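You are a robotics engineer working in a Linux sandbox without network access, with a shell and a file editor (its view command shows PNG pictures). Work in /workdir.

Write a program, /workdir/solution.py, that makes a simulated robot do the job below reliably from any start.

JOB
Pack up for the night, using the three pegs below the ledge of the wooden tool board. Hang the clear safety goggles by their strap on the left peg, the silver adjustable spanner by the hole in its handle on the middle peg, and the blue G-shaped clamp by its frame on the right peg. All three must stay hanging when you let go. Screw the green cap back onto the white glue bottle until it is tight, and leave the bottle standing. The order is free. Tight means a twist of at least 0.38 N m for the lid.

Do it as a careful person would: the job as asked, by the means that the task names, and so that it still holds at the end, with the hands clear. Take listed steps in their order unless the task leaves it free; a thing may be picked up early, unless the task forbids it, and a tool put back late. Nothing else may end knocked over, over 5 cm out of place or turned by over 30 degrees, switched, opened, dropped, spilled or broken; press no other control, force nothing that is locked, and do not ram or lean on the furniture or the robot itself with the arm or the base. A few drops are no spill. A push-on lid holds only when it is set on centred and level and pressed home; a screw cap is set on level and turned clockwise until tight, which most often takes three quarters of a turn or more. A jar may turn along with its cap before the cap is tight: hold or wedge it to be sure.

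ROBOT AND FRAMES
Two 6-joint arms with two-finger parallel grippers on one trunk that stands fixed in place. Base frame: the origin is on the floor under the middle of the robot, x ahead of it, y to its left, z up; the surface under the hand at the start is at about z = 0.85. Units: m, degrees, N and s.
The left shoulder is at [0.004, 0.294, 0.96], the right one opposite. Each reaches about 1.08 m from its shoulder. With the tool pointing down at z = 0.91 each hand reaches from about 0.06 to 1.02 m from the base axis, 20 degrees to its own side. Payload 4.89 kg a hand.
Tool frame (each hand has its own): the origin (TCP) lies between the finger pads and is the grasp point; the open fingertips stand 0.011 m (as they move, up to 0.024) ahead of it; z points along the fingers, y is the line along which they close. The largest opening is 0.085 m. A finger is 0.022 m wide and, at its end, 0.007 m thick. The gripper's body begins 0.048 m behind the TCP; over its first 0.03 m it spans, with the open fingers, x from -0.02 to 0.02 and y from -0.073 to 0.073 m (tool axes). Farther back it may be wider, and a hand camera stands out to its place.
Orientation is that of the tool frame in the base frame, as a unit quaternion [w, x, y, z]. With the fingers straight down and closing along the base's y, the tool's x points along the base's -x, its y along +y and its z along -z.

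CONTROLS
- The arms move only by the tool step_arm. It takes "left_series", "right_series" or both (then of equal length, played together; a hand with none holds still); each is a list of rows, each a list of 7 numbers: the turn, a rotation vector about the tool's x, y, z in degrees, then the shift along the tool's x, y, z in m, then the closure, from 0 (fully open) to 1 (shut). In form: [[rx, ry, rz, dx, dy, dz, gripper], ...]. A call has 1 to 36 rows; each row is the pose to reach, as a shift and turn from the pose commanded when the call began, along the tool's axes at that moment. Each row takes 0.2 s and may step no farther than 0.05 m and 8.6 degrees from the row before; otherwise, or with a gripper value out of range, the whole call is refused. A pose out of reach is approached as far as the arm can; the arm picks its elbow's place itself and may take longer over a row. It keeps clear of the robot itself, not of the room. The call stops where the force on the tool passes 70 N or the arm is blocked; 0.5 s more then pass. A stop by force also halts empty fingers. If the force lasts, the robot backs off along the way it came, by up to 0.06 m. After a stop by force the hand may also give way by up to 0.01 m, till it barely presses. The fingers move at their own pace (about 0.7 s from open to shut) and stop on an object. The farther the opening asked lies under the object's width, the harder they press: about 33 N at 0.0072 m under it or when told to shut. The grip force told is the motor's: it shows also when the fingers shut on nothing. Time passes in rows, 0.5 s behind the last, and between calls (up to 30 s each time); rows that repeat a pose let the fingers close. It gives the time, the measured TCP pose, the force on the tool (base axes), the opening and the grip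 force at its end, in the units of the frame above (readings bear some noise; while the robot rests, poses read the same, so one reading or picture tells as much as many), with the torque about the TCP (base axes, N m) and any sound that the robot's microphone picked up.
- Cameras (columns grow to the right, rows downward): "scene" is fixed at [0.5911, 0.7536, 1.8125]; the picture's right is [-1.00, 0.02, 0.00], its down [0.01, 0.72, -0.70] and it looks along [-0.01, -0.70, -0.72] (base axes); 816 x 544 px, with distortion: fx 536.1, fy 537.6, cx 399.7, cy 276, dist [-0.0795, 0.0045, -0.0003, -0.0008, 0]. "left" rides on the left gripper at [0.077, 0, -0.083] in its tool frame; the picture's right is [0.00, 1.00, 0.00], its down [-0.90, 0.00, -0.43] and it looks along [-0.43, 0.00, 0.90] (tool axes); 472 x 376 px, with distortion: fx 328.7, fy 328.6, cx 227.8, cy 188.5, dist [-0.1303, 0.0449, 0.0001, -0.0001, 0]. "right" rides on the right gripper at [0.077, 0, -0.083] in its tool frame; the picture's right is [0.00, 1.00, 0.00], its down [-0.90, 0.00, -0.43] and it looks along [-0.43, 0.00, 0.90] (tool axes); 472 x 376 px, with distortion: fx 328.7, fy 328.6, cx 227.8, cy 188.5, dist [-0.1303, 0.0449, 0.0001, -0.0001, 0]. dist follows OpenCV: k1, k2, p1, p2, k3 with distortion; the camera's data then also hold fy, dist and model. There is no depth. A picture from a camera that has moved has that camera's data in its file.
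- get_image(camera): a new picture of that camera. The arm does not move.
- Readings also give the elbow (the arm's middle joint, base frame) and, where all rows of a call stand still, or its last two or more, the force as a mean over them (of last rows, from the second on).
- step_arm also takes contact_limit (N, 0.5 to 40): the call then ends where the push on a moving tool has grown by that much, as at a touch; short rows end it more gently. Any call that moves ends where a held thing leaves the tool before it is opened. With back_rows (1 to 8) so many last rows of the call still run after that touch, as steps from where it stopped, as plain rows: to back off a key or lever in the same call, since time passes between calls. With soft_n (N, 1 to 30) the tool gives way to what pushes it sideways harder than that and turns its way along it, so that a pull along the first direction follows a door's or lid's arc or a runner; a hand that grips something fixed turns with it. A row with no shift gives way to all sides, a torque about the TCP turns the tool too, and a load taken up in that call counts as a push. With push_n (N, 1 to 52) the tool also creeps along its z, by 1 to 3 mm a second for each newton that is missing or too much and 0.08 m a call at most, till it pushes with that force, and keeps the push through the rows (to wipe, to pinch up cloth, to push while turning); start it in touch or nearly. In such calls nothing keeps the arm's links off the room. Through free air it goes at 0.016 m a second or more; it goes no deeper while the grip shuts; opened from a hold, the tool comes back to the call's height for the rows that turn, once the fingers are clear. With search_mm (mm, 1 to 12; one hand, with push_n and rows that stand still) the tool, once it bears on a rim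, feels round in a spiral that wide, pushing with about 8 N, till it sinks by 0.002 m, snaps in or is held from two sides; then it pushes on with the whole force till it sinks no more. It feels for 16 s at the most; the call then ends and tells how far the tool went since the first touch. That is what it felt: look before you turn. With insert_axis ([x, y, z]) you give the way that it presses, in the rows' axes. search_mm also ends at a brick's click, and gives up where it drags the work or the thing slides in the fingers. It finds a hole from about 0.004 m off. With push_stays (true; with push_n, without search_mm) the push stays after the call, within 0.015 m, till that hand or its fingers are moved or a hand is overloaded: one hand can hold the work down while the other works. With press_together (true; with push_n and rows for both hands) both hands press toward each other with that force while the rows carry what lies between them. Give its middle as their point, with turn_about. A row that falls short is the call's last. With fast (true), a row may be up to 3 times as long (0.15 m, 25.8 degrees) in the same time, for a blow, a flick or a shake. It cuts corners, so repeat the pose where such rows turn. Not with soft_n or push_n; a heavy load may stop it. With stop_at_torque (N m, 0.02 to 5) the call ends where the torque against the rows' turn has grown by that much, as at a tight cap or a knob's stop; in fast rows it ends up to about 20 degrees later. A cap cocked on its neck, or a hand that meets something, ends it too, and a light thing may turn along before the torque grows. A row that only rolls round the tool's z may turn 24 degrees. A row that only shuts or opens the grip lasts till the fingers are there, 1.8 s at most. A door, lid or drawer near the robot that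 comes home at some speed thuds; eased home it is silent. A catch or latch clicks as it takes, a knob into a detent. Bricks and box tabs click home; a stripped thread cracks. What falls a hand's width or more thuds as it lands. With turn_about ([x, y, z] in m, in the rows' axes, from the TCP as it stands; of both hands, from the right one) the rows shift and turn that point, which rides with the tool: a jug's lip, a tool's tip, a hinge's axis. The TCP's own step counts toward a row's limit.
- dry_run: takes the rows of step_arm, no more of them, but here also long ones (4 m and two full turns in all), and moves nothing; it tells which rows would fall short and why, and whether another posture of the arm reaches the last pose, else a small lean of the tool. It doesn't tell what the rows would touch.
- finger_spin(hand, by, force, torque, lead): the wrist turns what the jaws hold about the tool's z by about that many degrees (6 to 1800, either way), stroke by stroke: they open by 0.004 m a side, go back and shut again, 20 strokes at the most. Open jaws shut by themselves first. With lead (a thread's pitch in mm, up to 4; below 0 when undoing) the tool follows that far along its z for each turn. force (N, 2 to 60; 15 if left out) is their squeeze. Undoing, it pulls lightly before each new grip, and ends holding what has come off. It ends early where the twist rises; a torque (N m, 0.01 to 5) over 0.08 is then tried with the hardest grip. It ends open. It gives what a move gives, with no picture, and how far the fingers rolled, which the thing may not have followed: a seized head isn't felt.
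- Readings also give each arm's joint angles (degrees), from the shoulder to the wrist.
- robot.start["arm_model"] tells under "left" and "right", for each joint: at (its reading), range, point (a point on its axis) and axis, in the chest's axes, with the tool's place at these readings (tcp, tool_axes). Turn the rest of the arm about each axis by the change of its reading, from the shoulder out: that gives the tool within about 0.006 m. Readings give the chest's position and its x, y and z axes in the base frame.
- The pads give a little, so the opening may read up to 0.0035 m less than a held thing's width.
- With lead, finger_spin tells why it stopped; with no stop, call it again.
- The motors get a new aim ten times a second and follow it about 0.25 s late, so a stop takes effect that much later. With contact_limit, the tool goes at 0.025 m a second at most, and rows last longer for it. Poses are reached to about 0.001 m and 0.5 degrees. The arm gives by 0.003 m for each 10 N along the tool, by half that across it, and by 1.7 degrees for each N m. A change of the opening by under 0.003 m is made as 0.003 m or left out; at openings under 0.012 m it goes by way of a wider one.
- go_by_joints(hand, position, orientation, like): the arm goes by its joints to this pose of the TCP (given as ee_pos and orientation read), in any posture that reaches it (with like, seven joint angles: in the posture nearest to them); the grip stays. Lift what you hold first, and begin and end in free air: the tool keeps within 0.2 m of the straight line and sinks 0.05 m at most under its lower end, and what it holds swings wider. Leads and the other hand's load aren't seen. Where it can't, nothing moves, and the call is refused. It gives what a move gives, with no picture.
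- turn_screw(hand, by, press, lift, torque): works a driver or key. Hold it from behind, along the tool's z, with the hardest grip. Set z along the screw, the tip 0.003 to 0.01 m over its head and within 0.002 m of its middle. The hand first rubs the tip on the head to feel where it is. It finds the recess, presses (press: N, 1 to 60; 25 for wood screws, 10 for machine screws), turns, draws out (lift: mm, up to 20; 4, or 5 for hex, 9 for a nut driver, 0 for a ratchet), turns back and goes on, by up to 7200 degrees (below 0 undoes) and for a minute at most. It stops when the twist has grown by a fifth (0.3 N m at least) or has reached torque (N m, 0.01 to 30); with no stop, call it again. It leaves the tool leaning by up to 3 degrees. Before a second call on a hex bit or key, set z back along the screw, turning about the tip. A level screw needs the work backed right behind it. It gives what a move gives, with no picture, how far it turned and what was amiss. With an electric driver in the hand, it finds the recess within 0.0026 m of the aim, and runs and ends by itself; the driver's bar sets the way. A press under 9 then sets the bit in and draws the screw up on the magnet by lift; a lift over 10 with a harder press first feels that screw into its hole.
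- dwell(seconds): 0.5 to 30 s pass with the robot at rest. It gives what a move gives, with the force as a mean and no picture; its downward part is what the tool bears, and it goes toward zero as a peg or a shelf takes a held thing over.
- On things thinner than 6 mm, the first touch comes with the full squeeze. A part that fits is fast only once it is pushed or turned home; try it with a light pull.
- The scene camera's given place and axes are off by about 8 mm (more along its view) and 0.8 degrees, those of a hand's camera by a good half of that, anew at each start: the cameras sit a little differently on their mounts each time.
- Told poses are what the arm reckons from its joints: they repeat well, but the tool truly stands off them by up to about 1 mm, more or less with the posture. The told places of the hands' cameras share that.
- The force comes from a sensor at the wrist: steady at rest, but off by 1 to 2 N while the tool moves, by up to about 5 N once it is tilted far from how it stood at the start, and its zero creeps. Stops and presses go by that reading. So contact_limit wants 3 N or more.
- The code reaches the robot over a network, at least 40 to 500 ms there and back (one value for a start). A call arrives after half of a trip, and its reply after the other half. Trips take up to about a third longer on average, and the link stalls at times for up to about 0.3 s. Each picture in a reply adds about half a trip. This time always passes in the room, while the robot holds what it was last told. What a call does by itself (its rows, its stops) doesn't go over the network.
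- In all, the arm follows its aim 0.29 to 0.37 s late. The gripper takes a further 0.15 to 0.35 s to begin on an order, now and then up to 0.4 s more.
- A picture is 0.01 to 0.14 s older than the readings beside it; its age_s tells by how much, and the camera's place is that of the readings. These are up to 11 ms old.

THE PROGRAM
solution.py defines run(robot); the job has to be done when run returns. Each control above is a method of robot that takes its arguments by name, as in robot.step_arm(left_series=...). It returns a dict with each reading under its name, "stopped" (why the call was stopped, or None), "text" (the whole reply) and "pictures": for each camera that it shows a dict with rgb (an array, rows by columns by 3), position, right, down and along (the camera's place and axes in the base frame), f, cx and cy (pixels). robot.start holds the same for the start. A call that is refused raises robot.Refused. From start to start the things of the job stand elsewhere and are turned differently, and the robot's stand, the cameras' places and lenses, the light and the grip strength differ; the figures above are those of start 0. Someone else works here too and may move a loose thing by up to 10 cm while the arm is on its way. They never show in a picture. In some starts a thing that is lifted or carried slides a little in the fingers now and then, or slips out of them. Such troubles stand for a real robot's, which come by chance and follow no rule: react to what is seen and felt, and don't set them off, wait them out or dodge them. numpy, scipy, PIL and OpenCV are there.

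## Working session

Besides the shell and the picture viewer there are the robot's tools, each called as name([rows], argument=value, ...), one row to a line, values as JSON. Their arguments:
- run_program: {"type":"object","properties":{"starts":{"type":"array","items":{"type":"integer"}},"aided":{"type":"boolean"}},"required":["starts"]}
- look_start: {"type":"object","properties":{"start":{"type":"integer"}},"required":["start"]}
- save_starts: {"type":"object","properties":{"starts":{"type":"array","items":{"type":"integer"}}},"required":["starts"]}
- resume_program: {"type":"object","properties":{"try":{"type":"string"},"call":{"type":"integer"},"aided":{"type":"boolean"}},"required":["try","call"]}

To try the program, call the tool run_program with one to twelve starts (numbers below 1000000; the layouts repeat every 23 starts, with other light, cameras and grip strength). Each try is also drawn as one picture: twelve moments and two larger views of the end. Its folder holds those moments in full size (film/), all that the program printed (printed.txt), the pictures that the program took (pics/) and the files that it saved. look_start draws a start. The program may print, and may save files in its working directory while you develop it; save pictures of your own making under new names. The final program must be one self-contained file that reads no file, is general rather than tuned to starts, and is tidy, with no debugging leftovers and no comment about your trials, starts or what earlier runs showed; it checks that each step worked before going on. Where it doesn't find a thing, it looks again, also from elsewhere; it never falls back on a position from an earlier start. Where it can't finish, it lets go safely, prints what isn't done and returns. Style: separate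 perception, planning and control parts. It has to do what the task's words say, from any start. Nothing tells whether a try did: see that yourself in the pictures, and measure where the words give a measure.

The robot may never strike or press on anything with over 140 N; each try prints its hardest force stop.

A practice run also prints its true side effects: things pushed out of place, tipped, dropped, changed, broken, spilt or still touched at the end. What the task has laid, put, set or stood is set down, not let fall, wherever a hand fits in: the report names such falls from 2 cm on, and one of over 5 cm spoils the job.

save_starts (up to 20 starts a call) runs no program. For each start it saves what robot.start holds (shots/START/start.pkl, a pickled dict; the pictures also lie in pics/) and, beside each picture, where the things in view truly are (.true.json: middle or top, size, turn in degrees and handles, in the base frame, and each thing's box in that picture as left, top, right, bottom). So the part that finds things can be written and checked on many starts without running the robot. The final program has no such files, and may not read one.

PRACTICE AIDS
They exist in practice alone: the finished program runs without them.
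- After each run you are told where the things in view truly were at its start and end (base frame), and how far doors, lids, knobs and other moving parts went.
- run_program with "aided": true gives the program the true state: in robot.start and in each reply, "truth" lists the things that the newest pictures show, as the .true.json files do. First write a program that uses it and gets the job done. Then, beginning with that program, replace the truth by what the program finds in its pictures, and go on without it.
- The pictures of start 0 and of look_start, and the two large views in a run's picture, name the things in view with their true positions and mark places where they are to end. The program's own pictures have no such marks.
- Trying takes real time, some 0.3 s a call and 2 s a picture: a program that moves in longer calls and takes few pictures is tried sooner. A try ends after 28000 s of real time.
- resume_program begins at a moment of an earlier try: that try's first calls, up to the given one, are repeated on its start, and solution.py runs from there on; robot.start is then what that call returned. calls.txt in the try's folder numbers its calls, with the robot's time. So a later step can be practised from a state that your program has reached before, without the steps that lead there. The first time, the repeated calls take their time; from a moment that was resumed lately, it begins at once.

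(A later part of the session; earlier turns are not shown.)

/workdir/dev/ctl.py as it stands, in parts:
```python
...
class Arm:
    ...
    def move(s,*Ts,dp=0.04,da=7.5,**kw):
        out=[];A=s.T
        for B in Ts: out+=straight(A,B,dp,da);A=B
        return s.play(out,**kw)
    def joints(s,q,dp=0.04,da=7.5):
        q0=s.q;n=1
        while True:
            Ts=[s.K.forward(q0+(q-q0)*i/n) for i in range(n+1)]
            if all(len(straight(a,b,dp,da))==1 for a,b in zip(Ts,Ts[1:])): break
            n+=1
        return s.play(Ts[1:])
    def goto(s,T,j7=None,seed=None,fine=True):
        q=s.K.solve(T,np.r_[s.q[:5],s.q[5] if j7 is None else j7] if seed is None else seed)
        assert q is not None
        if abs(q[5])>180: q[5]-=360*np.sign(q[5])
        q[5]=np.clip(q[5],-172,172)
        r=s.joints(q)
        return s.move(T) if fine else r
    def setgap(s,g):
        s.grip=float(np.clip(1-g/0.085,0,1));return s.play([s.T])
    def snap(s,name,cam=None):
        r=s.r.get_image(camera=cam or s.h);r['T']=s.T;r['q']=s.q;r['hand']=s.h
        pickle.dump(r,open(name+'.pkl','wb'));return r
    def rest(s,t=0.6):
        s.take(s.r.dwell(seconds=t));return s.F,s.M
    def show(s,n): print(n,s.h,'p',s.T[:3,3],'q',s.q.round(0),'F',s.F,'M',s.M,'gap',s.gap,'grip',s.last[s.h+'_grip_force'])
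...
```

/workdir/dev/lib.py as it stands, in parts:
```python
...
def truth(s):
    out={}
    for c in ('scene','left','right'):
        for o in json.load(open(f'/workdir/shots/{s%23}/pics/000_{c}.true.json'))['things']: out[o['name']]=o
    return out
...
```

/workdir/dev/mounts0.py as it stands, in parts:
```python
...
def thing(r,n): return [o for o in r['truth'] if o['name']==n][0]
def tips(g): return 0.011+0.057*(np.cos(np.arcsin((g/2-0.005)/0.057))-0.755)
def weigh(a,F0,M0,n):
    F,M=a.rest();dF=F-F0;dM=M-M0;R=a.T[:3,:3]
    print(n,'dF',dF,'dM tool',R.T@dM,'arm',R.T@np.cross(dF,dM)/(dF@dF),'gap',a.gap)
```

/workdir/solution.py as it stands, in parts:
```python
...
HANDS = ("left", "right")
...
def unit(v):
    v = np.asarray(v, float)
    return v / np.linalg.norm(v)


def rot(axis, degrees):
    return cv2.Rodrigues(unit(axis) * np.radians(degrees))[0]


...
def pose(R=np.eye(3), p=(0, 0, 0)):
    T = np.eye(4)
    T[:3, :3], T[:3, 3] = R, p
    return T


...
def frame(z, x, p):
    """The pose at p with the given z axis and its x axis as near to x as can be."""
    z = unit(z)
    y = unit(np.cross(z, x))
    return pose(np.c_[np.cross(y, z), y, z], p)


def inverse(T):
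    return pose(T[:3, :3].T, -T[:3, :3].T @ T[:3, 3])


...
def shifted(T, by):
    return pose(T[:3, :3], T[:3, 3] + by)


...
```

View /workdir/v/a.png

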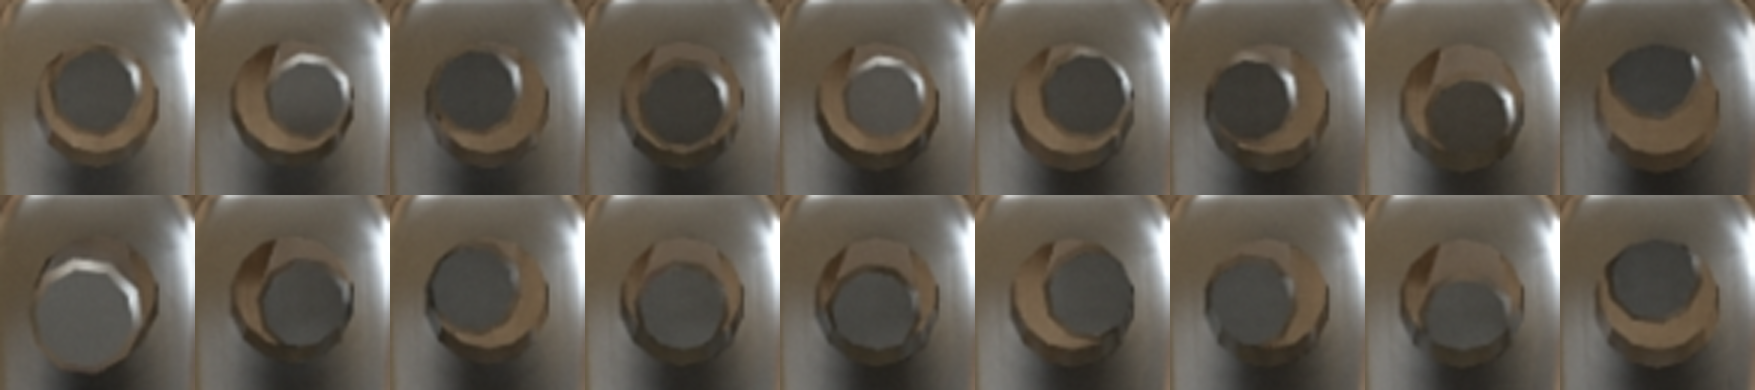

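```bash
cd /workdir; ls; ls runs; cat src/10_geometry.py src/20_camera.py src/30_fit.py
```

```text
dev
pics
runs
shots
solution.py
src
start0
v
002_start1
004_start0
005_start0
006_start0
006_start1
006_start10
006_start14
006_start16
006_start17
006_start2
006_start22
006_start3
006_start5
006_start7
006_start9
007_start0
008_start0
import itertools
from dataclasses import dataclass

import cv2
import numpy as np
from scipy import ndimage, optimize
from scipy.spatial.transform import Rotation

X, Y, Z = np.eye(3)
HANDS = ("left", "right")


class Setback(Exception):
    """A step did not work out; the caller may try it again."""


# ======================================================================================
# Geometry (poses are 4 x 4 matrices; metres and degrees)
# ======================================================================================

def unit(v):
    v = np.asarray(v, float)
    return v / np.linalg.norm(v)


def rot(axis, degrees):
    return cv2.Rodrigues(unit(axis) * np.radians(degrees))[0]


def rotvec(R):
    return Rotation.from_matrix(R).as_rotvec()


def heading(degrees):
    return rot(Z, degrees) @ X


def pose(R=np.eye(3), p=(0, 0, 0)):
    T = np.eye(4)
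    T[:3, :3], T[:3, 3] = R, p
    return T


def small_pose(v):
    """The pose made of the shift v[:3] and the rotation vector v[3:6] (radians)."""
    return pose(cv2.Rodrigues(np.asarray(v[3:6], float))[0], v[:3])


def frame(z, x, p):
    """The pose at p with the given z axis and its x axis as near to x as can be."""
    z = unit(z)
    y = unit(np.cross(z, x))
    return pose(np.c_[np.cross(y, z), y, z], p)


def inverse(T):
    return pose(T[:3, :3].T, -T[:3, :3].T @ T[:3, 3])


def apply(T, points):
    return np.asarray(points, float) @ T[:3, :3].T + T[:3, 3]


def shifted(T, by):
    return pose(T[:3, :3], T[:3, 3] + by)


def gap_between(A, B):
    """Distance and angle between two poses."""
    angle = np.degrees(np.linalg.norm(rotvec(A[:3, :3].T @ B[:3, :3])))
    return np.linalg.norm(A[:3, 3] - B[:3, 3]), angle


def straight(A, B, step, turn):
    """Poses from A (left out) to B, no more than step and turn apart."""
    distance, angle = gap_between(A, B)
    count = int(np.ceil(max(distance / step, angle / turn, 1)))
    spin = rotvec(A[:3, :3].T @ B[:3, :3])
    return [pose(A[:3, :3] @ cv2.Rodrigues(spin * t)[0], A[:3, 3] + t * (B[:3, 3] - A[:3, 3]))
            for t in np.arange(1, count + 1) / count]


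def circle(radius, count=32, centre=(0, 0, 0)):
    a = np.arange(count) * 2 * np.pi / count
    return np.c_[radius * np.cos(a), radius * np.sin(a), np.zeros(count)] + centre


class Kinematics:
    """Forward and inverse kinematics of one arm, from the robot's own arm model."""

    MOVING = [0, 1, 3, 4, 5, 6]

    def __init__(self, start, hand):
        model = start["arm_model"][hand]
        chest = pose(np.array(start["chest axes"]).T, start["chest position"])
        self.zero = np.array(model["at"])[self.MOVING]
        self.limits = np.array(model["range"])[self.MOVING]
        self.points = apply(chest, np.array(model["point"])[self.MOVING])
        self.axes = [unit(chest[:3, :3] @ model["axis"][i]) for i in self.MOVING]
        axes = np.array(model["tool_axes"])
        self.tool = chest @ frame(axes[2], axes[0], model["tcp"])

    def chain(self, q):
        """The tool's pose, and a point on each joint's axis with that axis."""
        R, t, points, axes = np.eye(3), np.zeros(3), [], []
        for point, axis, angle in zip(self.points, self.axes, np.radians(q - self.zero)):
            points.append(R @ point + t)
            axes.append(R @ axis)
            turn = cv2.Rodrigues(axis * angle)[0]
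            t, R = t + R @ (point - turn @ point), R @ turn
        return pose(R, t) @ self.tool, np.array(points), np.array(axes)

    def forward(self, q):
        return self.chain(q)[0]

    def solve(self, T, seed):
        """The joint angles nearest to the seed that reach T, limits aside, or None."""
        q = np.array(seed, float)
        for _ in range(40):
            F, points, axes = self.chain(q)
            error = np.r_[T[:3, 3] - F[:3, 3], 0.3 * rotvec(T[:3, :3] @ F[:3, :3].T)]
            if np.linalg.norm(error) < 1e-4:
                return q
            J = np.r_[np.cross(axes, F[:3, 3] - points).T, 0.3 * axes.T]
            step = J.T @ np.linalg.solve(J @ J.T + 1e-5 * np.eye(6), error)
            q += np.degrees(step) * min(1.0, 0.3 / np.abs(step).max())
        return None


# ======================================================================================
# Perception: cameras
# ======================================================================================

# Where a hand's camera is meant to sit on its gripper; each real one sits a little off.
CAMERA_ON_TOOL = frame([-0.43, 0, 0.903], Y, [0.077, 0, -0.083])


class View:
    """One picture of a hand's camera, with the place it was taken from."""

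    def __init__(self, picture, tool, mount=np.eye(4)):
        self.rgb = picture["rgb"]
        self.K = np.array([[picture["f"], 0, picture["cx"]],
                           [0, picture["fy"], picture["cy"]], [0, 0, 1.0]])
        self.dist = np.array(picture["dist"], float)
        self.told = frame(picture["along"], picture["right"], picture["position"])
        self.tool = tool
        self.mount = mount

    @property
    def T(self):
        return self.told @ self.mount

    def normalised(self, pixels):
        pixels = np.asarray(pixels, float).reshape(-1, 1, 2)
        flat = cv2.undistortPointsIter(pixels, self.K, self.dist, None, None, (3, 20, 1e-6))
        return np.c_[flat.reshape(-1, 2), np.ones(len(pixels))]

    def rays(self, pixels):
        rays = self.normalised(pixels) @ self.T[:3, :3].T
        return rays / np.linalg.norm(rays, axis=1, keepdims=True)

    def depth(self, points):
        return (np.asarray(points) - self.T[:3, 3]) @ self.T[:3, 2]

    def project(self, points):
        """The pixels of points; those behind or far beside the camera land off the picture."""
        local = apply(inverse(self.T), points)
        flat = local[..., :2] / np.maximum(local[..., 2:], 1e-4)
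        r2 = np.minimum((flat * flat).sum(-1, keepdims=True), 2.0)
        bend = 1 + r2 * (self.dist[0] + r2 * (self.dist[1] + r2 * self.dist[4]))
        return flat * bend * np.diag(self.K)[:2] + self.K[:2, 2]

    def shows(self, points, margin=0):
        pixels = self.project(points)
        return ((pixels > margin) & (pixels < np.array(self.rgb.shape[1::-1]) - 1 - margin)).all(-1)

    def on_plane(self, pixels, point, normal=Z):
        rays, origin = self.rays(pixels), self.T[:3, 3]
        return origin + rays * (((point - origin) @ normal) / (rays @ normal))[:, None]

    def sample(self, image, points):
        """The values of an image of this view where it shows the points."""
        pixels = self.project(points).astype(np.float32)
        grid = pixels.reshape(-1, pixels.shape[-2], 2)
        values = cv2.remap(image, grid, None, cv2.INTER_LINEAR, borderMode=cv2.BORDER_REPLICATE)
        return values.reshape(pixels.shape[:-1] + image.shape[2:])


def triangulate(views, pixels):
    """The point seen at the pixels, and its worst miss in pixels."""
    A, b = np.zeros((3, 3)), np.zeros(3)
    for view, pixel in zip(views, pixels):
        ray = view.rays(pixel)[0]
        across = np.eye(3) - np.outer(ray, ray)
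        A, b = A + across, b + across @ view.T[:3, 3]
    point = np.linalg.lstsq(A, b, rcond=None)[0]
    return point, max(np.linalg.norm(v.project(point) - p) for v, p in zip(views, pixels))


def match_features(views):
    """For each pair of views: both indices and the directions of the features they share."""
    sift = cv2.SIFT_create(2000, contrastThreshold=0.01, enable_precise_upscale=True)
    found = []
    for view in views:
        points, codes = sift.detectAndCompute(cv2.cvtColor(view.rgb, cv2.COLOR_RGB2GRAY), None)
        found.append((view.normalised([p.pt for p in points]), codes))
    pairs = []
    for i, j in itertools.combinations(range(len(views)), 2):
        nearest = cv2.BFMatcher().knnMatch(found[i][1], found[j][1], k=2)
        good = [a for a, b in nearest if a.distance < 0.8 * b.distance]
        pairs.append((i, j, found[i][0][[m.queryIdx for m in good]],
                      found[j][0][[m.trainIdx for m in good]]))
    return pairs


def calibrate(views, bench_guess):
    """How the camera truly sits on its mount, and the bench's height, from views of the bench.

    Marks on the bench that several views share have to land on one spot of its plane.
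    """
    pairs = match_features(views)

    def misses(v, pairs):
        cameras = [view.told @ small_pose(v) for view in views]

        def spots(k, directions):
            rays, origin = directions @ cameras[k][:3, :3].T, cameras[k][:3, 3]
            return origin[:2] + rays[:, :2] * (bench_guess + v[6] - origin[2]) / rays[:, 2:]

        return [spots(i, a) - spots(j, b) for i, j, a, b in pairs]

    v = np.zeros(7)
    for limit in (0.04, 0.012, 0.005, 0.003, 0.002):
        keep = [np.linalg.norm(m, axis=1) < limit for m in misses(v, pairs)]
        used = [(i, j, a[k], b[k]) for (i, j, a, b), k in zip(pairs, keep)]
        v = optimize.least_squares(
            lambda v: np.r_[np.concatenate(misses(v, used)).ravel(), 0.05 * v], v,
            loss="cauchy", f_scale=limit / 4, x_scale=0.005).x
    if sum(k.sum() for k in keep) < 60:
        raise Setback("too few marks on the bench to calibrate the camera")
    return small_pose(v), bench_guess + v[6]


# ======================================================================================
# Perception: colour cues and outline fitting
# ======================================================================================

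def log_colours(view, blur=0.7):
    return np.log(cv2.GaussianBlur(view.rgb.astype(np.float32), (0, 0), blur) + 10)


def coolness(view, blur=0.7):
    """Blue against red: below 0 on wood, near 0 on bare metal, far above 0 on blue paint."""
    colours = log_colours(view, blur)
    return colours[..., 2] - colours[..., 0]


def blueness(view):
    colours = log_colours(view)
    return np.clip((colours[..., 2] - np.maximum(colours[..., 0], colours[..., 1])) + 0.2, 0, 0.5) * 2


def greenness(view):
    colours = log_colours(view)
    return np.clip((colours[..., 1] - colours[..., 0]) + 0.1, 0, 0.4) * 2.5


def lightness(view):
    return log_colours(view).mean(-1)


def contrast(view):
    """Two channels in which a metal's edge shows, be it by lightness or by colour."""
    return np.dstack([lightness(view), 3 * coolness(view)])


@dataclass
class Outline:
    """Points on a thing's edge in its own frame, and the way out of the thing at each."""

    points: np.ndarray
    outward: np.ndarray

    @classmethod
    def along(cls, corners, spacing, z=0.0):
        """The outline along a polyline that has the thing to its left."""
        corners = np.asarray(corners, float)
        run = np.r_[0, np.cumsum(np.linalg.norm(np.diff(corners, axis=0), axis=1))]
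        at = np.arange(spacing / 2, run[-1], spacing)
        points = np.stack([np.interp(at, run, c) for c in corners.T], -1)
        way = np.diff(corners, axis=0)[np.searchsorted(run, at) - 1]
        way /= np.linalg.norm(way, axis=1, keepdims=True)
        return cls(np.c_[points, np.full(len(at), z)], np.c_[way[:, 1], -way[:, 0], 0 * at])

    @classmethod
    def disc(cls, radius, count=36, centre=(0, 0, 0)):
        return cls(circle(radius, count, centre), circle(1, count))

    def __add__(self, other):
        return Outline(np.r_[self.points, other.points], np.r_[self.outward, other.outward])

    def inverted(self):
        return Outline(self.points, -self.outward)


def edge_strength(image, pixels, normals, offsets):
    """How strong an edge lies across each normal, at each offset (pixels) along it.

    In an image of one channel only a fall counts; in one of several, any change.
    """
    def at(shift):
        grid = pixels[..., None, :] + normals[..., None, :] * (offsets + shift)[:, None]
        flat = grid.reshape(-1, len(offsets), 2).astype(np.float32)
        values = cv2.remap(image, flat, None, cv2.INTER_LINEAR, borderMode=cv2.BORDER_REPLICATE)
        return values.reshape(grid.shape[:-1] + image.shape[2:])

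    fall = at(-1.0) - at(1.0)
    return np.linalg.norm(fall, axis=-1) if image.ndim == 3 else np.maximum(fall, 0)


def seen_outline(view, outline, T):
    """The pixels of an outline at pose T and its normals there."""
    pixels = view.project(apply(T, outline.points))
    along = view.project(apply(T, outline.points + 1e-4 * np.cross(Z, outline.outward))) - pixels
    out = view.project(apply(T, outline.points + 1e-4 * outline.outward)) - pixels
    normals = along[:, ::-1] * [1, -1]
    normals *= np.sign((normals * out).sum(1))[:, None]
    return pixels, normals / np.maximum(np.linalg.norm(normals, axis=1, keepdims=True), 1e-12)


def fit_outline(views, cue, outline, T, slack, reaches=(6, 3, 2), weakest=0.08):
    """Move the pose T till the outline lies on edges of the cue in all the views.

    slack holds how far T is likely to be off, along (m) and about (degrees) its own axes.
    Returns the pose and the share of the outline that found an edge.
    """
    images = [cue(view) for view in views]
    slack = np.r_[slack[:3], np.radians(slack[3:])]
    v = np.zeros(6)
    for reach in reaches:
        offsets = np.arange(-reach, reach + 0.01, 0.25)
        targets = []
        for view, image in zip(views, images):
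            now = T @ small_pose(v * slack)
            pixels, normals = seen_outline(view, outline, now)
            strength = edge_strength(image, pixels, normals, offsets)
            best = (strength * np.exp(-0.3 * (offsets / reach) ** 2)).argmax(1)
            peak = strength[np.arange(len(best)), best]
            weight = np.clip(peak / weakest - 0.5, 0, 1) * view.shows(apply(now, outline.points), 3)
            targets.append((pixels + normals * offsets[best, None], normals, weight))

        def misses(v):
            points = apply(T @ small_pose(v * slack), outline.points)
            return np.concatenate([((view.project(points) - pixels) * normals).sum(1)
                                   for view, (pixels, normals, _) in zip(views, targets)])

        weights = np.concatenate([weight for _, _, weight in targets])
        v = optimize.least_squares(lambda v: np.r_[weights * misses(v), v], v,
                                   loss="cauchy", f_scale=max(reach / 3, 0.7), max_nfev=15).x
    return T @ small_pose(v * slack), np.mean((np.abs(misses(v)) < 1.3) & (weights > 0.5))
```

```bash
cd /workdir; cat dev/ctl.py dev/mounts0.py dev/e2.py dev/e3.py dev/e4.py dev/lib.py dev/show.py dev/mont.py
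```

```text
import pickle,time
np.set_printoptions(precision=4,suppress=True,linewidth=200)
CAM=frame([-0.43,0,0.903],Y,[0.077,0,-0.083])
class Arm:
    def __init__(s,robot,hand):
        s.r=robot;s.h=hand;s.K=Kinematics(robot.start,hand);s.grip=0.0;s.take(robot.start)
    def take(s,r):
        s.last=r;q=r[s.h+'_orientation']
        s.T=pose(Rotation.from_quat([q[1],q[2],q[3],q[0]]).as_matrix(),r[s.h+'_ee_pos'])
        s.q=np.array(r[s.h+'_joint angles'])[[0,1,3,4,5,6]]
        s.F=np.array(r[s.h+'_ft_force']);s.M=np.array(r[s.h+'_moment']);s.gap=r[s.h+'_finger_gap']
        return r
    def play(s,Ts,**kw):
        while Ts:
            rows=[];I=inverse(s.T)
            for T in Ts[:36]:
                D=I@T;rv=np.degrees(rotvec(D[:3,:3]))
                if np.linalg.norm(rv)>170: break
                rows.append([*map(float,rv),*map(float,D[:3,3]),s.grip])
            Ts=Ts[len(rows):]
            r=s.take(s.r.step_arm(**{s.h+'_series':rows},**kw))
            if r['stopped']: print('STOP',r['stopped']);return r
        return r
    def move(s,*Ts,dp=0.04,da=7.5,**kw):
        out=[];A=s.T
        for B in Ts: out+=straight(A,B,dp,da);A=B
        return s.play(out,**kw)
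    def joints(s,q,dp=0.04,da=7.5):
        q0=s.q;n=1
        while True:
            Ts=[s.K.forward(q0+(q-q0)*i/n) for i in range(n+1)]
            if all(len(straight(a,b,dp,da))==1 for a,b in zip(Ts,Ts[1:])): break
            n+=1
        return s.play(Ts[1:])
    def goto(s,T,j7=None,seed=None,fine=True):
        q=s.K.solve(T,np.r_[s.q[:5],s.q[5] if j7 is None else j7] if seed is None else seed)
        assert q is not None
        if abs(q[5])>180: q[5]-=360*np.sign(q[5])
        q[5]=np.clip(q[5],-172,172)
        r=s.joints(q)
        return s.move(T) if fine else r
    def setgap(s,g):
        s.grip=float(np.clip(1-g/0.085,0,1));return s.play([s.T])
    def snap(s,name,cam=None):
        r=s.r.get_image(camera=cam or s.h);r['T']=s.T;r['q']=s.q;r['hand']=s.h
        pickle.dump(r,open(name+'.pkl','wb'));return r
    def rest(s,t=0.6):
        s.take(s.r.dwell(seconds=t));return s.F,s.M
    def show(s,n): print(n,s.h,'p',s.T[:3,3],'q',s.q.round(0),'F',s.F,'M',s.M,'gap',s.gap,'grip',s.last[s.h+'_grip_force'])
def aim(target,d,along,up):
    """tool pose whose camera looks along at target from d; up = where the picture's top points"""
    along=unit(along)
    return frame(along,np.cross(along,up),np.array(target)-d*along)@inverse(CAM)
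def bench_view(target,d,yaw,tilt):
    h=heading(yaw)
    return aim(target,d,-Z*np.cos(np.radians(tilt))-h*np.sin(np.radians(tilt)),h)
MOUNT={'left':np.array([[0.999989, 0.004184, 0.002141, 0.001138], [-0.00418, 0.99999, -0.001625, 0.001217], [-0.002148, 0.001616, 0.999996, 0.006187], [0.0, 0.0, 0.0, 1.0]]),'right':np.array([[0.999971, -0.002034, 0.007313, -0.001829], [0.002036, 0.999998, -0.000152, -0.004141], [-0.007313, 0.000167, 0.999973, 0.011], [0.0, 0.0, 0.0, 1.0]])}

def look(a,name):
    r=a.snap(name);return View(r['pictures'][a.h],a.T,MOUNT[a.h])
def thing(r,n): return [o for o in r['truth'] if o['name']==n][0]
def tips(g): return 0.011+0.057*(np.cos(np.arcsin((g/2-0.005)/0.057))-0.755)
def weigh(a,F0,M0,n):
    F,M=a.rest();dF=F-F0;dM=M-M0;R=a.T[:3,:3]
    print(n,'dF',dF,'dM tool',R.T@dM,'arm',R.T@np.cross(dF,dM)/(dF@dF),'gap',a.gap)
BV=[(0.42,0.0,0.44,290,30),(0.42,-0.08,0.45,250,0),(0.46,0,0.44,180,42),(0.42,0.1,0.45,170,5),(0.42,0.05,0.44,90,20),(0.42,0,0.44,20,5)]
PV=[(0.55,0.2,1.25),(0.58,0.02,1.2),(0.66,0.14,1.28)]
def run(robot):
    t0=time.time()
    A={h:Arm(robot,h) for h in HANDS}
    park=np.array([-15,-10,85,75,90,0.])
    A['right'].joints(park)
    for h,sg in (('left',1),('right',-1)):
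        a=A[h];c=0.13 if sg>0 else -0.27
        for i,(x,y,z) in enumerate(PV):
            T=aim([1.0,sg*y,1.22],1.0-x,np.array([1.0-x,0,1.22-z]),-Z)
            a.goto(T,fine=False);print(h,i,a.q.round(0),a.T[:3,3],gap_between(a.T,T));a.snap(f'{h}_p{i}')
        for i,(x,dy,d,yaw,tilt) in enumerate(BV):
            T=bench_view([x,c+sg*dy,0.85],d,sg*yaw,tilt)
            a.goto(T,j7=yaw-180,fine=False);print(h,i,a.q.round(0),a.T[:3,3],gap_between(a.T,T));a.snap(f'{h}_b{i}')
        a.joints(park)
    print(time.time()-t0)
def thing(r,n): return [o for o in r['truth'] if o['name']==n][0]
def tips(g): return 0.011+0.057*(np.cos(np.arcsin((g/2-0.005)/0.057))-0.755)
def weigh(a,F0,M0,n):
    F,M=a.rest();dF=F-F0;dM=M-M0;R=a.T[:3,:3]
    print(n,'dF',dF,'dM tool',R.T@dM,'arm',R.T@np.cross(dF,dM)/(dF@dF),'gap',a.gap)
def run(robot):
    A={h:Arm(robot,h) for h in HANDS};L=A['left'];R=A['right']
    tr=robot.start['truth']
    if isinstance(tr,dict): print(tr.keys())
    park=np.array([-15,-10,85,75,90,0.])
    R.joints(park)
    sp=thing(robot.start,'adjustable spanner');u=-heading(sp['yaw']);hole=np.array(sp['centre'])+0.0927*u
    g=hole-0.06*u;g[2]=0.85+tips(0.04)
    T=frame(-Z,u,g)
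    L.grip=1-0.04/0.085
    L.goto(shifted(T,0.1*Z));L.snap('s_above');L.move(shifted(T,0.008*Z));F0,M0=[v.copy() for v in L.rest()];L.show('pre')
    L.move(shifted(T,-0.008*Z),contact_limit=4);L.show('touch');print(L.T[2,3]-0.85)
    L.move(shifted(L.T,0.003*Z));L.setgap(0);L.show('shut');L.snap('s_shut')
    L.move(shifted(L.T,0.05*Z),dp=0.015);weigh(L,F0,M0,'lift');L.snap('s_lift')
    L.move(shifted(L.T,0.3*Z))
    ax=rot(Y,5)@X;tip=np.array([0.972,0.05,1.2245])
    def at(d,off=0*Z,roll=10): 
        T=frame(ax,rot(X,roll)@Z,[0,0,0]);return shifted(T,tip+d*ax+off-T[:3,:3]@[0.06,0,0.02])
    L.goto(at(-0.15),j7=170,seed=[19,30,90,200,109,170]);L.show('front');L.snap('s_front')
    for i,off in enumerate(([0,0.03,0],[0,-0.03,0],[0,0,-0.03])):
        L.move(at(-0.03,np.array(off)));L.snap(f's_side{i}')
    L.move(at(-0.012));L.snap('s_near');L.rest();L.show('near')
def run(robot):
    L=Arm(robot,'left');L.grip=1.0
    ax=rot(Y,5)@X;tip=np.array([0.9704,0.0483,1.2272]);hole=Outline.disc(0.00575)
    def see(n):
        v=look(L,n);tool=v.told@inverse(CAMERA_ON_TOOL)
        T,q=fit_outline([v],contrast,hole,tool@pose(p=[0.059,0,0.017]),[.003,.003,.0005,0,0,0],reaches=(10,5,3,2))
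        return T[:3,3],(inverse(v.T)@T)[:3,3]*1000,q
    for k,(dy,dz) in enumerate([(0,0),(1,0),(-1,0),(0,1),(0,-1),(2,0),(-2,0),(0,2),(0,-2)]):
        want=tip+np.array([0,dy,dz])/1000-0.012*ax
        for it in range(2):
            h,c,q=see(f'i{k}_{it}')
            if it==0: L.move(shifted(L.T,want-h),dp=0.005)
        e=(h-tip+0.012*ax)*1000
        T0=L.T.copy();F0=L.rest()[0].copy()
        L.move(shifted(T0,0.02*ax),dp=0.0008,contact_limit=3)
        F=L.rest()[0]-F0
        h2,c2,q=see(f'i{k}_in')
        print((dy,dz),'err',e.round(1),'went',((L.T[:3,3]-T0[:3,3])*1000).round(1),'F',F,'hole',c.round(1),c2.round(1))
        L.move(T0,dp=0.003)
import glob,pickle,sys,json,os,time
sys.path.insert(0,'/workdir/dev')
from mont import mont
for f in sorted(glob.glob('/workdir/src/[0-9]*.py')): exec(compile(open(f).read(),f,'exec'))
np.set_printoptions(precision=4,suppress=True,linewidth=200)
def load(path):
    r=pickle.load(open(path,'rb'));return View(list(r['pictures'].values())[0],r['T'])
SURV=[0,1,2,3,5,7,9,10,14,16,17,22]
def truth(s):
    out={}
    for c in ('scene','left','right'):
        for o in json.load(open(f'/workdir/shots/{s%23}/pics/000_{c}.true.json'))['things']: out[o['name']]=o
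    return out
def save(ims,cols,scale=1,name='a'):
    cv2.imwrite(f'/workdir/v/{name}.png',mont([i[...,::-1] if i.ndim==3 else i for i in ims],cols,scale))
exec(open('/workdir/dev/lib.py').read())
d=sys.argv[1];cols=int(sys.argv[2]);sc=float(sys.argv[3])
ims=[]
for n in sys.argv[4:]:
    for f in sorted(glob.glob(f'runs/{d}/{n}.pkl')):
        r=pickle.load(open(f,'rb'));im=list(r['pictures'].values())[0]['rgb'].copy()
        cv2.putText(im,f[5:-4],(3,12),0,0.4,(255,255,0),1,cv2.LINE_AA);ims.append(im)
save(ims,cols,sc)
import sys,cv2,numpy as np
def mont(ims,cols,scale=1.0):
    ims=[cv2.resize(i,None,fx=scale,fy=scale,interpolation=cv2.INTER_AREA if scale<1 else cv2.INTER_CUBIC) for i in ims]
    h=max(i.shape[0] for i in ims);w=max(i.shape[1] for i in ims)
    rows=(len(ims)+cols-1)//cols
    out=np.zeros((rows*h,cols*w,3),np.uint8)
    for k,i in enumerate(ims):
        if i.ndim==2: i=cv2.cvtColor(i,cv2.COLOR_GRAY2BGR)
        out[k//cols*h:k//cols*h+i.shape[0],k%cols*w:k%cols*w+i.shape[1]]=i
    return out
if __name__=='__main__':
    out,cols,scale=sys.argv[1],int(sys.argv[2]),float(sys.argv[3])
    ims=[]
    for f in sys.argv[4:]:
        i=cv2.imread(f)
        cv2.putText(i,'/'.join(f.replace('/pics','').split('/')[-2:]),(3,14),0,0.45,(0,255,255),1,cv2.LINE_AA)
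        ims.append(i)
    cv2.imwrite(out,mont(ims,cols,scale))
```

View /workdir/start0/pics/000_scene.png

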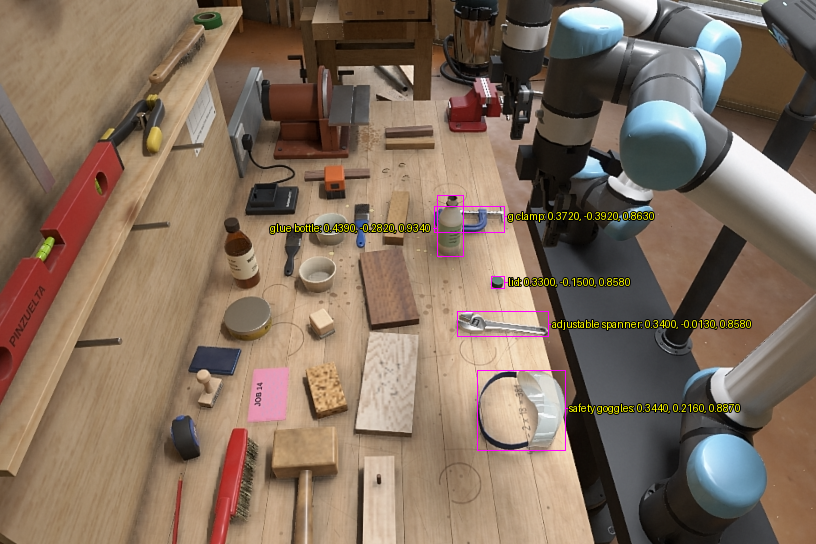

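```bash
cd /workdir; cat > dev/t.py <<'E'
exec(open('/workdir/dev/lib.py').read())
print(list(truth(0).keys()))
for n in ('g clamp','safety goggles','glue bottle','lid'): print(truth(0)[n])
for s in range(23):
    t=truth(s)
    def f(n):
        o=t.get(n)
        return '%6.3f %6.3f %4d'%(o['centre'][0],o['centre'][1],o['yaw']) if o else ' '*18
    print('%2d'%s,' | '.join(f(n) for n in ('safety goggles','adjustable spanner','glue bottle','g clamp','lid')))
E
python dev/t.py
```

```text
['g clamp', 'right peg', 'adjustable spanner', 'middle peg', 'safety goggles', 'left peg', 'glue bottle', 'lid']
{'name': 'g clamp', 'centre': [0.372, -0.392, 0.863], 'size': [0.194, 0.099, 0.027], 'yaw': -3.0, 'tilt': 0, 'foot_top_z': [0.85, 0.877], 'handles': [[0.399, -0.355, 0.86]], 'box': [28, 33, 110, 161]}
{'name': 'safety goggles', 'centre': [0.344, 0.216, 0.887], 'size': [0.164, 0.159, 0.076], 'yaw': -92.0, 'tilt': 1, 'foot_top_z': [0.849, 0.926], 'box': [404, 30, 478, 136]}
{'name': 'glue bottle', 'centre': [0.439, -0.282, 0.934], 'size': [0.06, 0.06, 0.168], 'yaw': -25.0, 'tilt': 0, 'foot_top_z': [0.85, 1.018], 'box': [107, 123, 165, 190]}
{'name': 'lid', 'centre': [0.33, -0.15, 0.858], 'size': [0.03, 0.03, 0.016], 'yaw': -90.0, 'tilt': 0, 'foot_top_z': [0.85, 0.866], 'box': [217, 60, 238, 82]}
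 0  0.344  0.216  -92 |  0.340 -0.013   -9 |  0.439 -0.282  -25 |  0.372 -0.392   -3 |  0.330 -0.150  -90
 1  0.351  0.278   47 |  0.430 -0.020  -90 |  0.476 -0.211  -93 |  0.417 -0.410  171 |  0.330 -0.150  -90
 2  0.371  0.279  102 |  0.454 -0.076   83 |  0.342 -0.097   62 |  0.383 -0.392  100 |                   
 3  0.392  0.319   81 |  0.436  0.027   -3 |  0.416 -0.063  151 |  0.385 -0.311  135 |  0.380 -0.150  -90
 4  0.357  0.239 -100 |  0.431 -0.034  -80 |  0.339 -0.055  -93 |  0.388 -0.410  119 |                   
 5  0.344  0.163   83 |  0.430 -0.070  -90 |  0.480 -0.210  -90 |  0.390 -0.390  123 |                   
 6  0.322  0.129  178 |  0.393 -0.079  167 |  0.480 -0.210  -90 |  0.321 -0.343   48 |                   
 7  0.291  0.269  165 |  0.341 -0.010   34 |  0.376 -0.170  -52 |  0.316 -0.347  122 |  0.280 -0.200  -90
 8  0.364  0.188    5 |  0.447 -0.134 -112 |  0.325 -0.168 -176 |  0.408 -0.422   91 |  0.330 -0.250  -90
 9  0.380  0.195  -26 |  0.396 -0.067 -143 |  0.480 -0.260  -90 |  0.345 -0.437  -86 |                   
10  0.288  0.277  -63 |  0.329 -0.042   89 |  0.430 -0.210  -90 |  0.320 -0.380   43 |                   
11  0.314  0.314   90 |  0.439 -0.007  -92 |  0.407 -0.200  -80 |  0.400 -0.350  -90 |  0.330 -0.200  -90
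12  0.339  0.291  -97 |  0.437  0.009 -115 |  0.478 -0.209 -169 |  0.354 -0.360  133 |  0.330 -0.150  -90
13  0.400  0.249  -20 |  0.447 -0.078  -90 |  0.337 -0.080   56 |  0.421 -0.412  122 |  0.330 -0.250  -90
14  0.349  0.249   40 |  0.430 -0.020  -90 |  0.356 -0.033    3 |  0.398 -0.405  -20 |  0.330 -0.150  -90
15  0.324  0.248  -70 |  0.348 -0.026   43 |  0.430 -0.210  -90 |  0.356 -0.391  106 |                   
16  0.373  0.110 -100 |  0.402 -0.123   27 |  0.530 -0.260  -90 |  0.389 -0.427   69 |  0.380 -0.250  -90
17  0.412  0.319   53 |  0.455  0.000  -90 |  0.531 -0.052 -176 |  0.468 -0.260   87 |                   
18  0.338  0.156 -174 |  0.408 -0.088   36 |  0.428 -0.256 -106 |  0.351 -0.459  -48 |  0.330 -0.250  -90
19  0.350  0.324 -121 |  0.376  0.050  -72 |  0.473 -0.110  158 |  0.360 -0.321   27 |                   
20  0.417  0.253   87 |  0.453  0.034    1 |  0.497 -0.099   40 |  0.388 -0.282 -163 |                   
21  0.411  0.253  -14 |  0.447 -0.008  -66 |  0.396 -0.192 -179 |  0.337 -0.354  155 |                   
22  0.310  0.266   57 |  0.378 -0.095  -89 |  0.258 -0.137  -68 |  0.327 -0.345    7 |                   
```

```bash
cd /workdir; cat > dev/e5.py <<'E'
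def run(robot):
    A={h:Arm(robot,h) for h in HANDS};L=A['left'];R=A['right']
    park=np.array([-15,-10,85,75,90,0.])
    L.joints(park)
    ax=rot(Y,5)@X
    # clamp
    c=thing(robot.start,'g clamp');O=pose(rot(Z,c['yaw']),[*c['centre'][:2],0.86])
    G=frame(-Z,X,[0.015,0.038,-0.01+tips(0.045)+0.002])
    T=O@G;R.grip=1-0.045/0.085
    R.goto(shifted(T,0.13*Z),j7=170);R.snap('c_above');R.move(shifted(T,0.008*Z));F0,M0=[v.copy() for v in R.rest()];R.show('pre')
    R.move(T,contact_limit=4);R.setgap(0);R.show('shut');R.snap('c_shut')
    R.move(shifted(R.T,0.05*Z),dp=0.015);weigh(R,F0,M0,'lift');R.snap('c_lift')
    R.move(shifted(R.T,0.33*Z))
    tip=np.array([0.971,-0.2,1.2255])
    def at(d,pt,roll=8):
        W=frame(-ax,rot(X,roll)@Z,[0,0,0]);return shifted(W,tip+d*ax-W[:3,:3]@pt)@G
    R.goto(at(-0.15,[0.05,0.005,0]),seed=[19,30,90,200,109,170]);R.show('front');R.snap('c_front')
    R.move(at(-0.03,[0.05,0.005,0]));R.snap('c_near')
    R.move(at(0.035,[0.05,0.005,0]),contact_limit=5);R.snap('c_in');F0,M0=[v.copy() for v in R.rest()]
    R.move(at(0.035,[0.062,0.011,0]),at(0.035,[0.078,0.011,0]),dp=0.001,contact_limit=3);print(R.rest()[0]-F0,(inverse(R.T@inverse(G))@np.r_[tip+0.035*ax,1]));R.snap('c_down')
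    R.setgap(0.032);print(R.rest()[0]-F0);R.snap('c_open1');R.setgap(0.045);print(R.rest()[0]-F0);R.snap('c_open2')
    R.move(shifted(R.T,-0.06*ax),dp=0.01);R.snap('c_back1');R.move(shifted(R.T,-0.15*ax));R.snap('c_back2')
    R.joints(park)
    # goggles
    c=thing(robot.start,'safety goggles');O=pose(rot(Z,c['yaw']),[*c['centre'][:2],0.85])
    sg=1;n=unit([sg*0.6,0.8,0]);t=np.array([-sg*0.8,0.6,0])
    z=-Z*np.cos(np.radians(10))+n*np.sin(np.radians(10))
    G=frame(z,t,[sg*0.055,0.061,tips(0.03)+0.005]);T=O@G;L.grip=1-0.03/0.085
    L.goto(T@pose(p=[0,0,-0.13]),j7=-130);L.snap('g_above');L.move(T@pose(p=[0,0,-0.03]));F0,M0=[v.copy() for v in L.rest()];L.show('pre')
    L.move(T,contact_limit=4);L.snap('g_down');L.setgap(0);L.show('shut');L.snap('g_shut')
    L.move(shifted(L.T,0.05*Z),dp=0.015);weigh(L,F0,M0,'lift');L.snap('g_lift');L.snap('g_scene','scene')
    L.move(shifted(L.T,0.25*Z))
    tip=np.array([0.971,0.3,1.2255])
    def at(d,pt,tilt=0):
        W=frame(-rot(Y,tilt)@X,-Y,[0,0,0]);return shifted(W,tip+d*ax-W[:3,:3]@pt)@G
    L.goto(at(-0.15,[0,0.05,0.01]),seed=[19,30,90,200,109,-130]);L.show('front');L.snap('g_front')
    L.move(at(-0.03,[0,0.05,0.01]));L.snap('g_near')
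    L.move(at(0.035,[0,0.05,0.01]),contact_limit=5);L.snap('g_in');F0,M0=[v.copy() for v in L.rest()]
    L.move(at(0.035,[0,0.08,0.01]),dp=0.001,contact_limit=3);print(L.rest()[0]-F0,(inverse(L.T@inverse(G))@np.r_[tip+0.035*ax,1]));L.snap('g_low')
    L.setgap(0.02);L.snap('g_open1');L.rest(2);L.snap('g_open2')
    L.move(L.T@pose(p=[0,0,-0.06]),dp=0.01);L.snap('g_back1');L.move(shifted(L.T,-0.15*ax));L.snap('g_back2')
    L.joints(park)
E
cat src/*.py dev/ctl.py dev/mounts0.py dev/e5.py > solution.py
```

```text
(no output)
```

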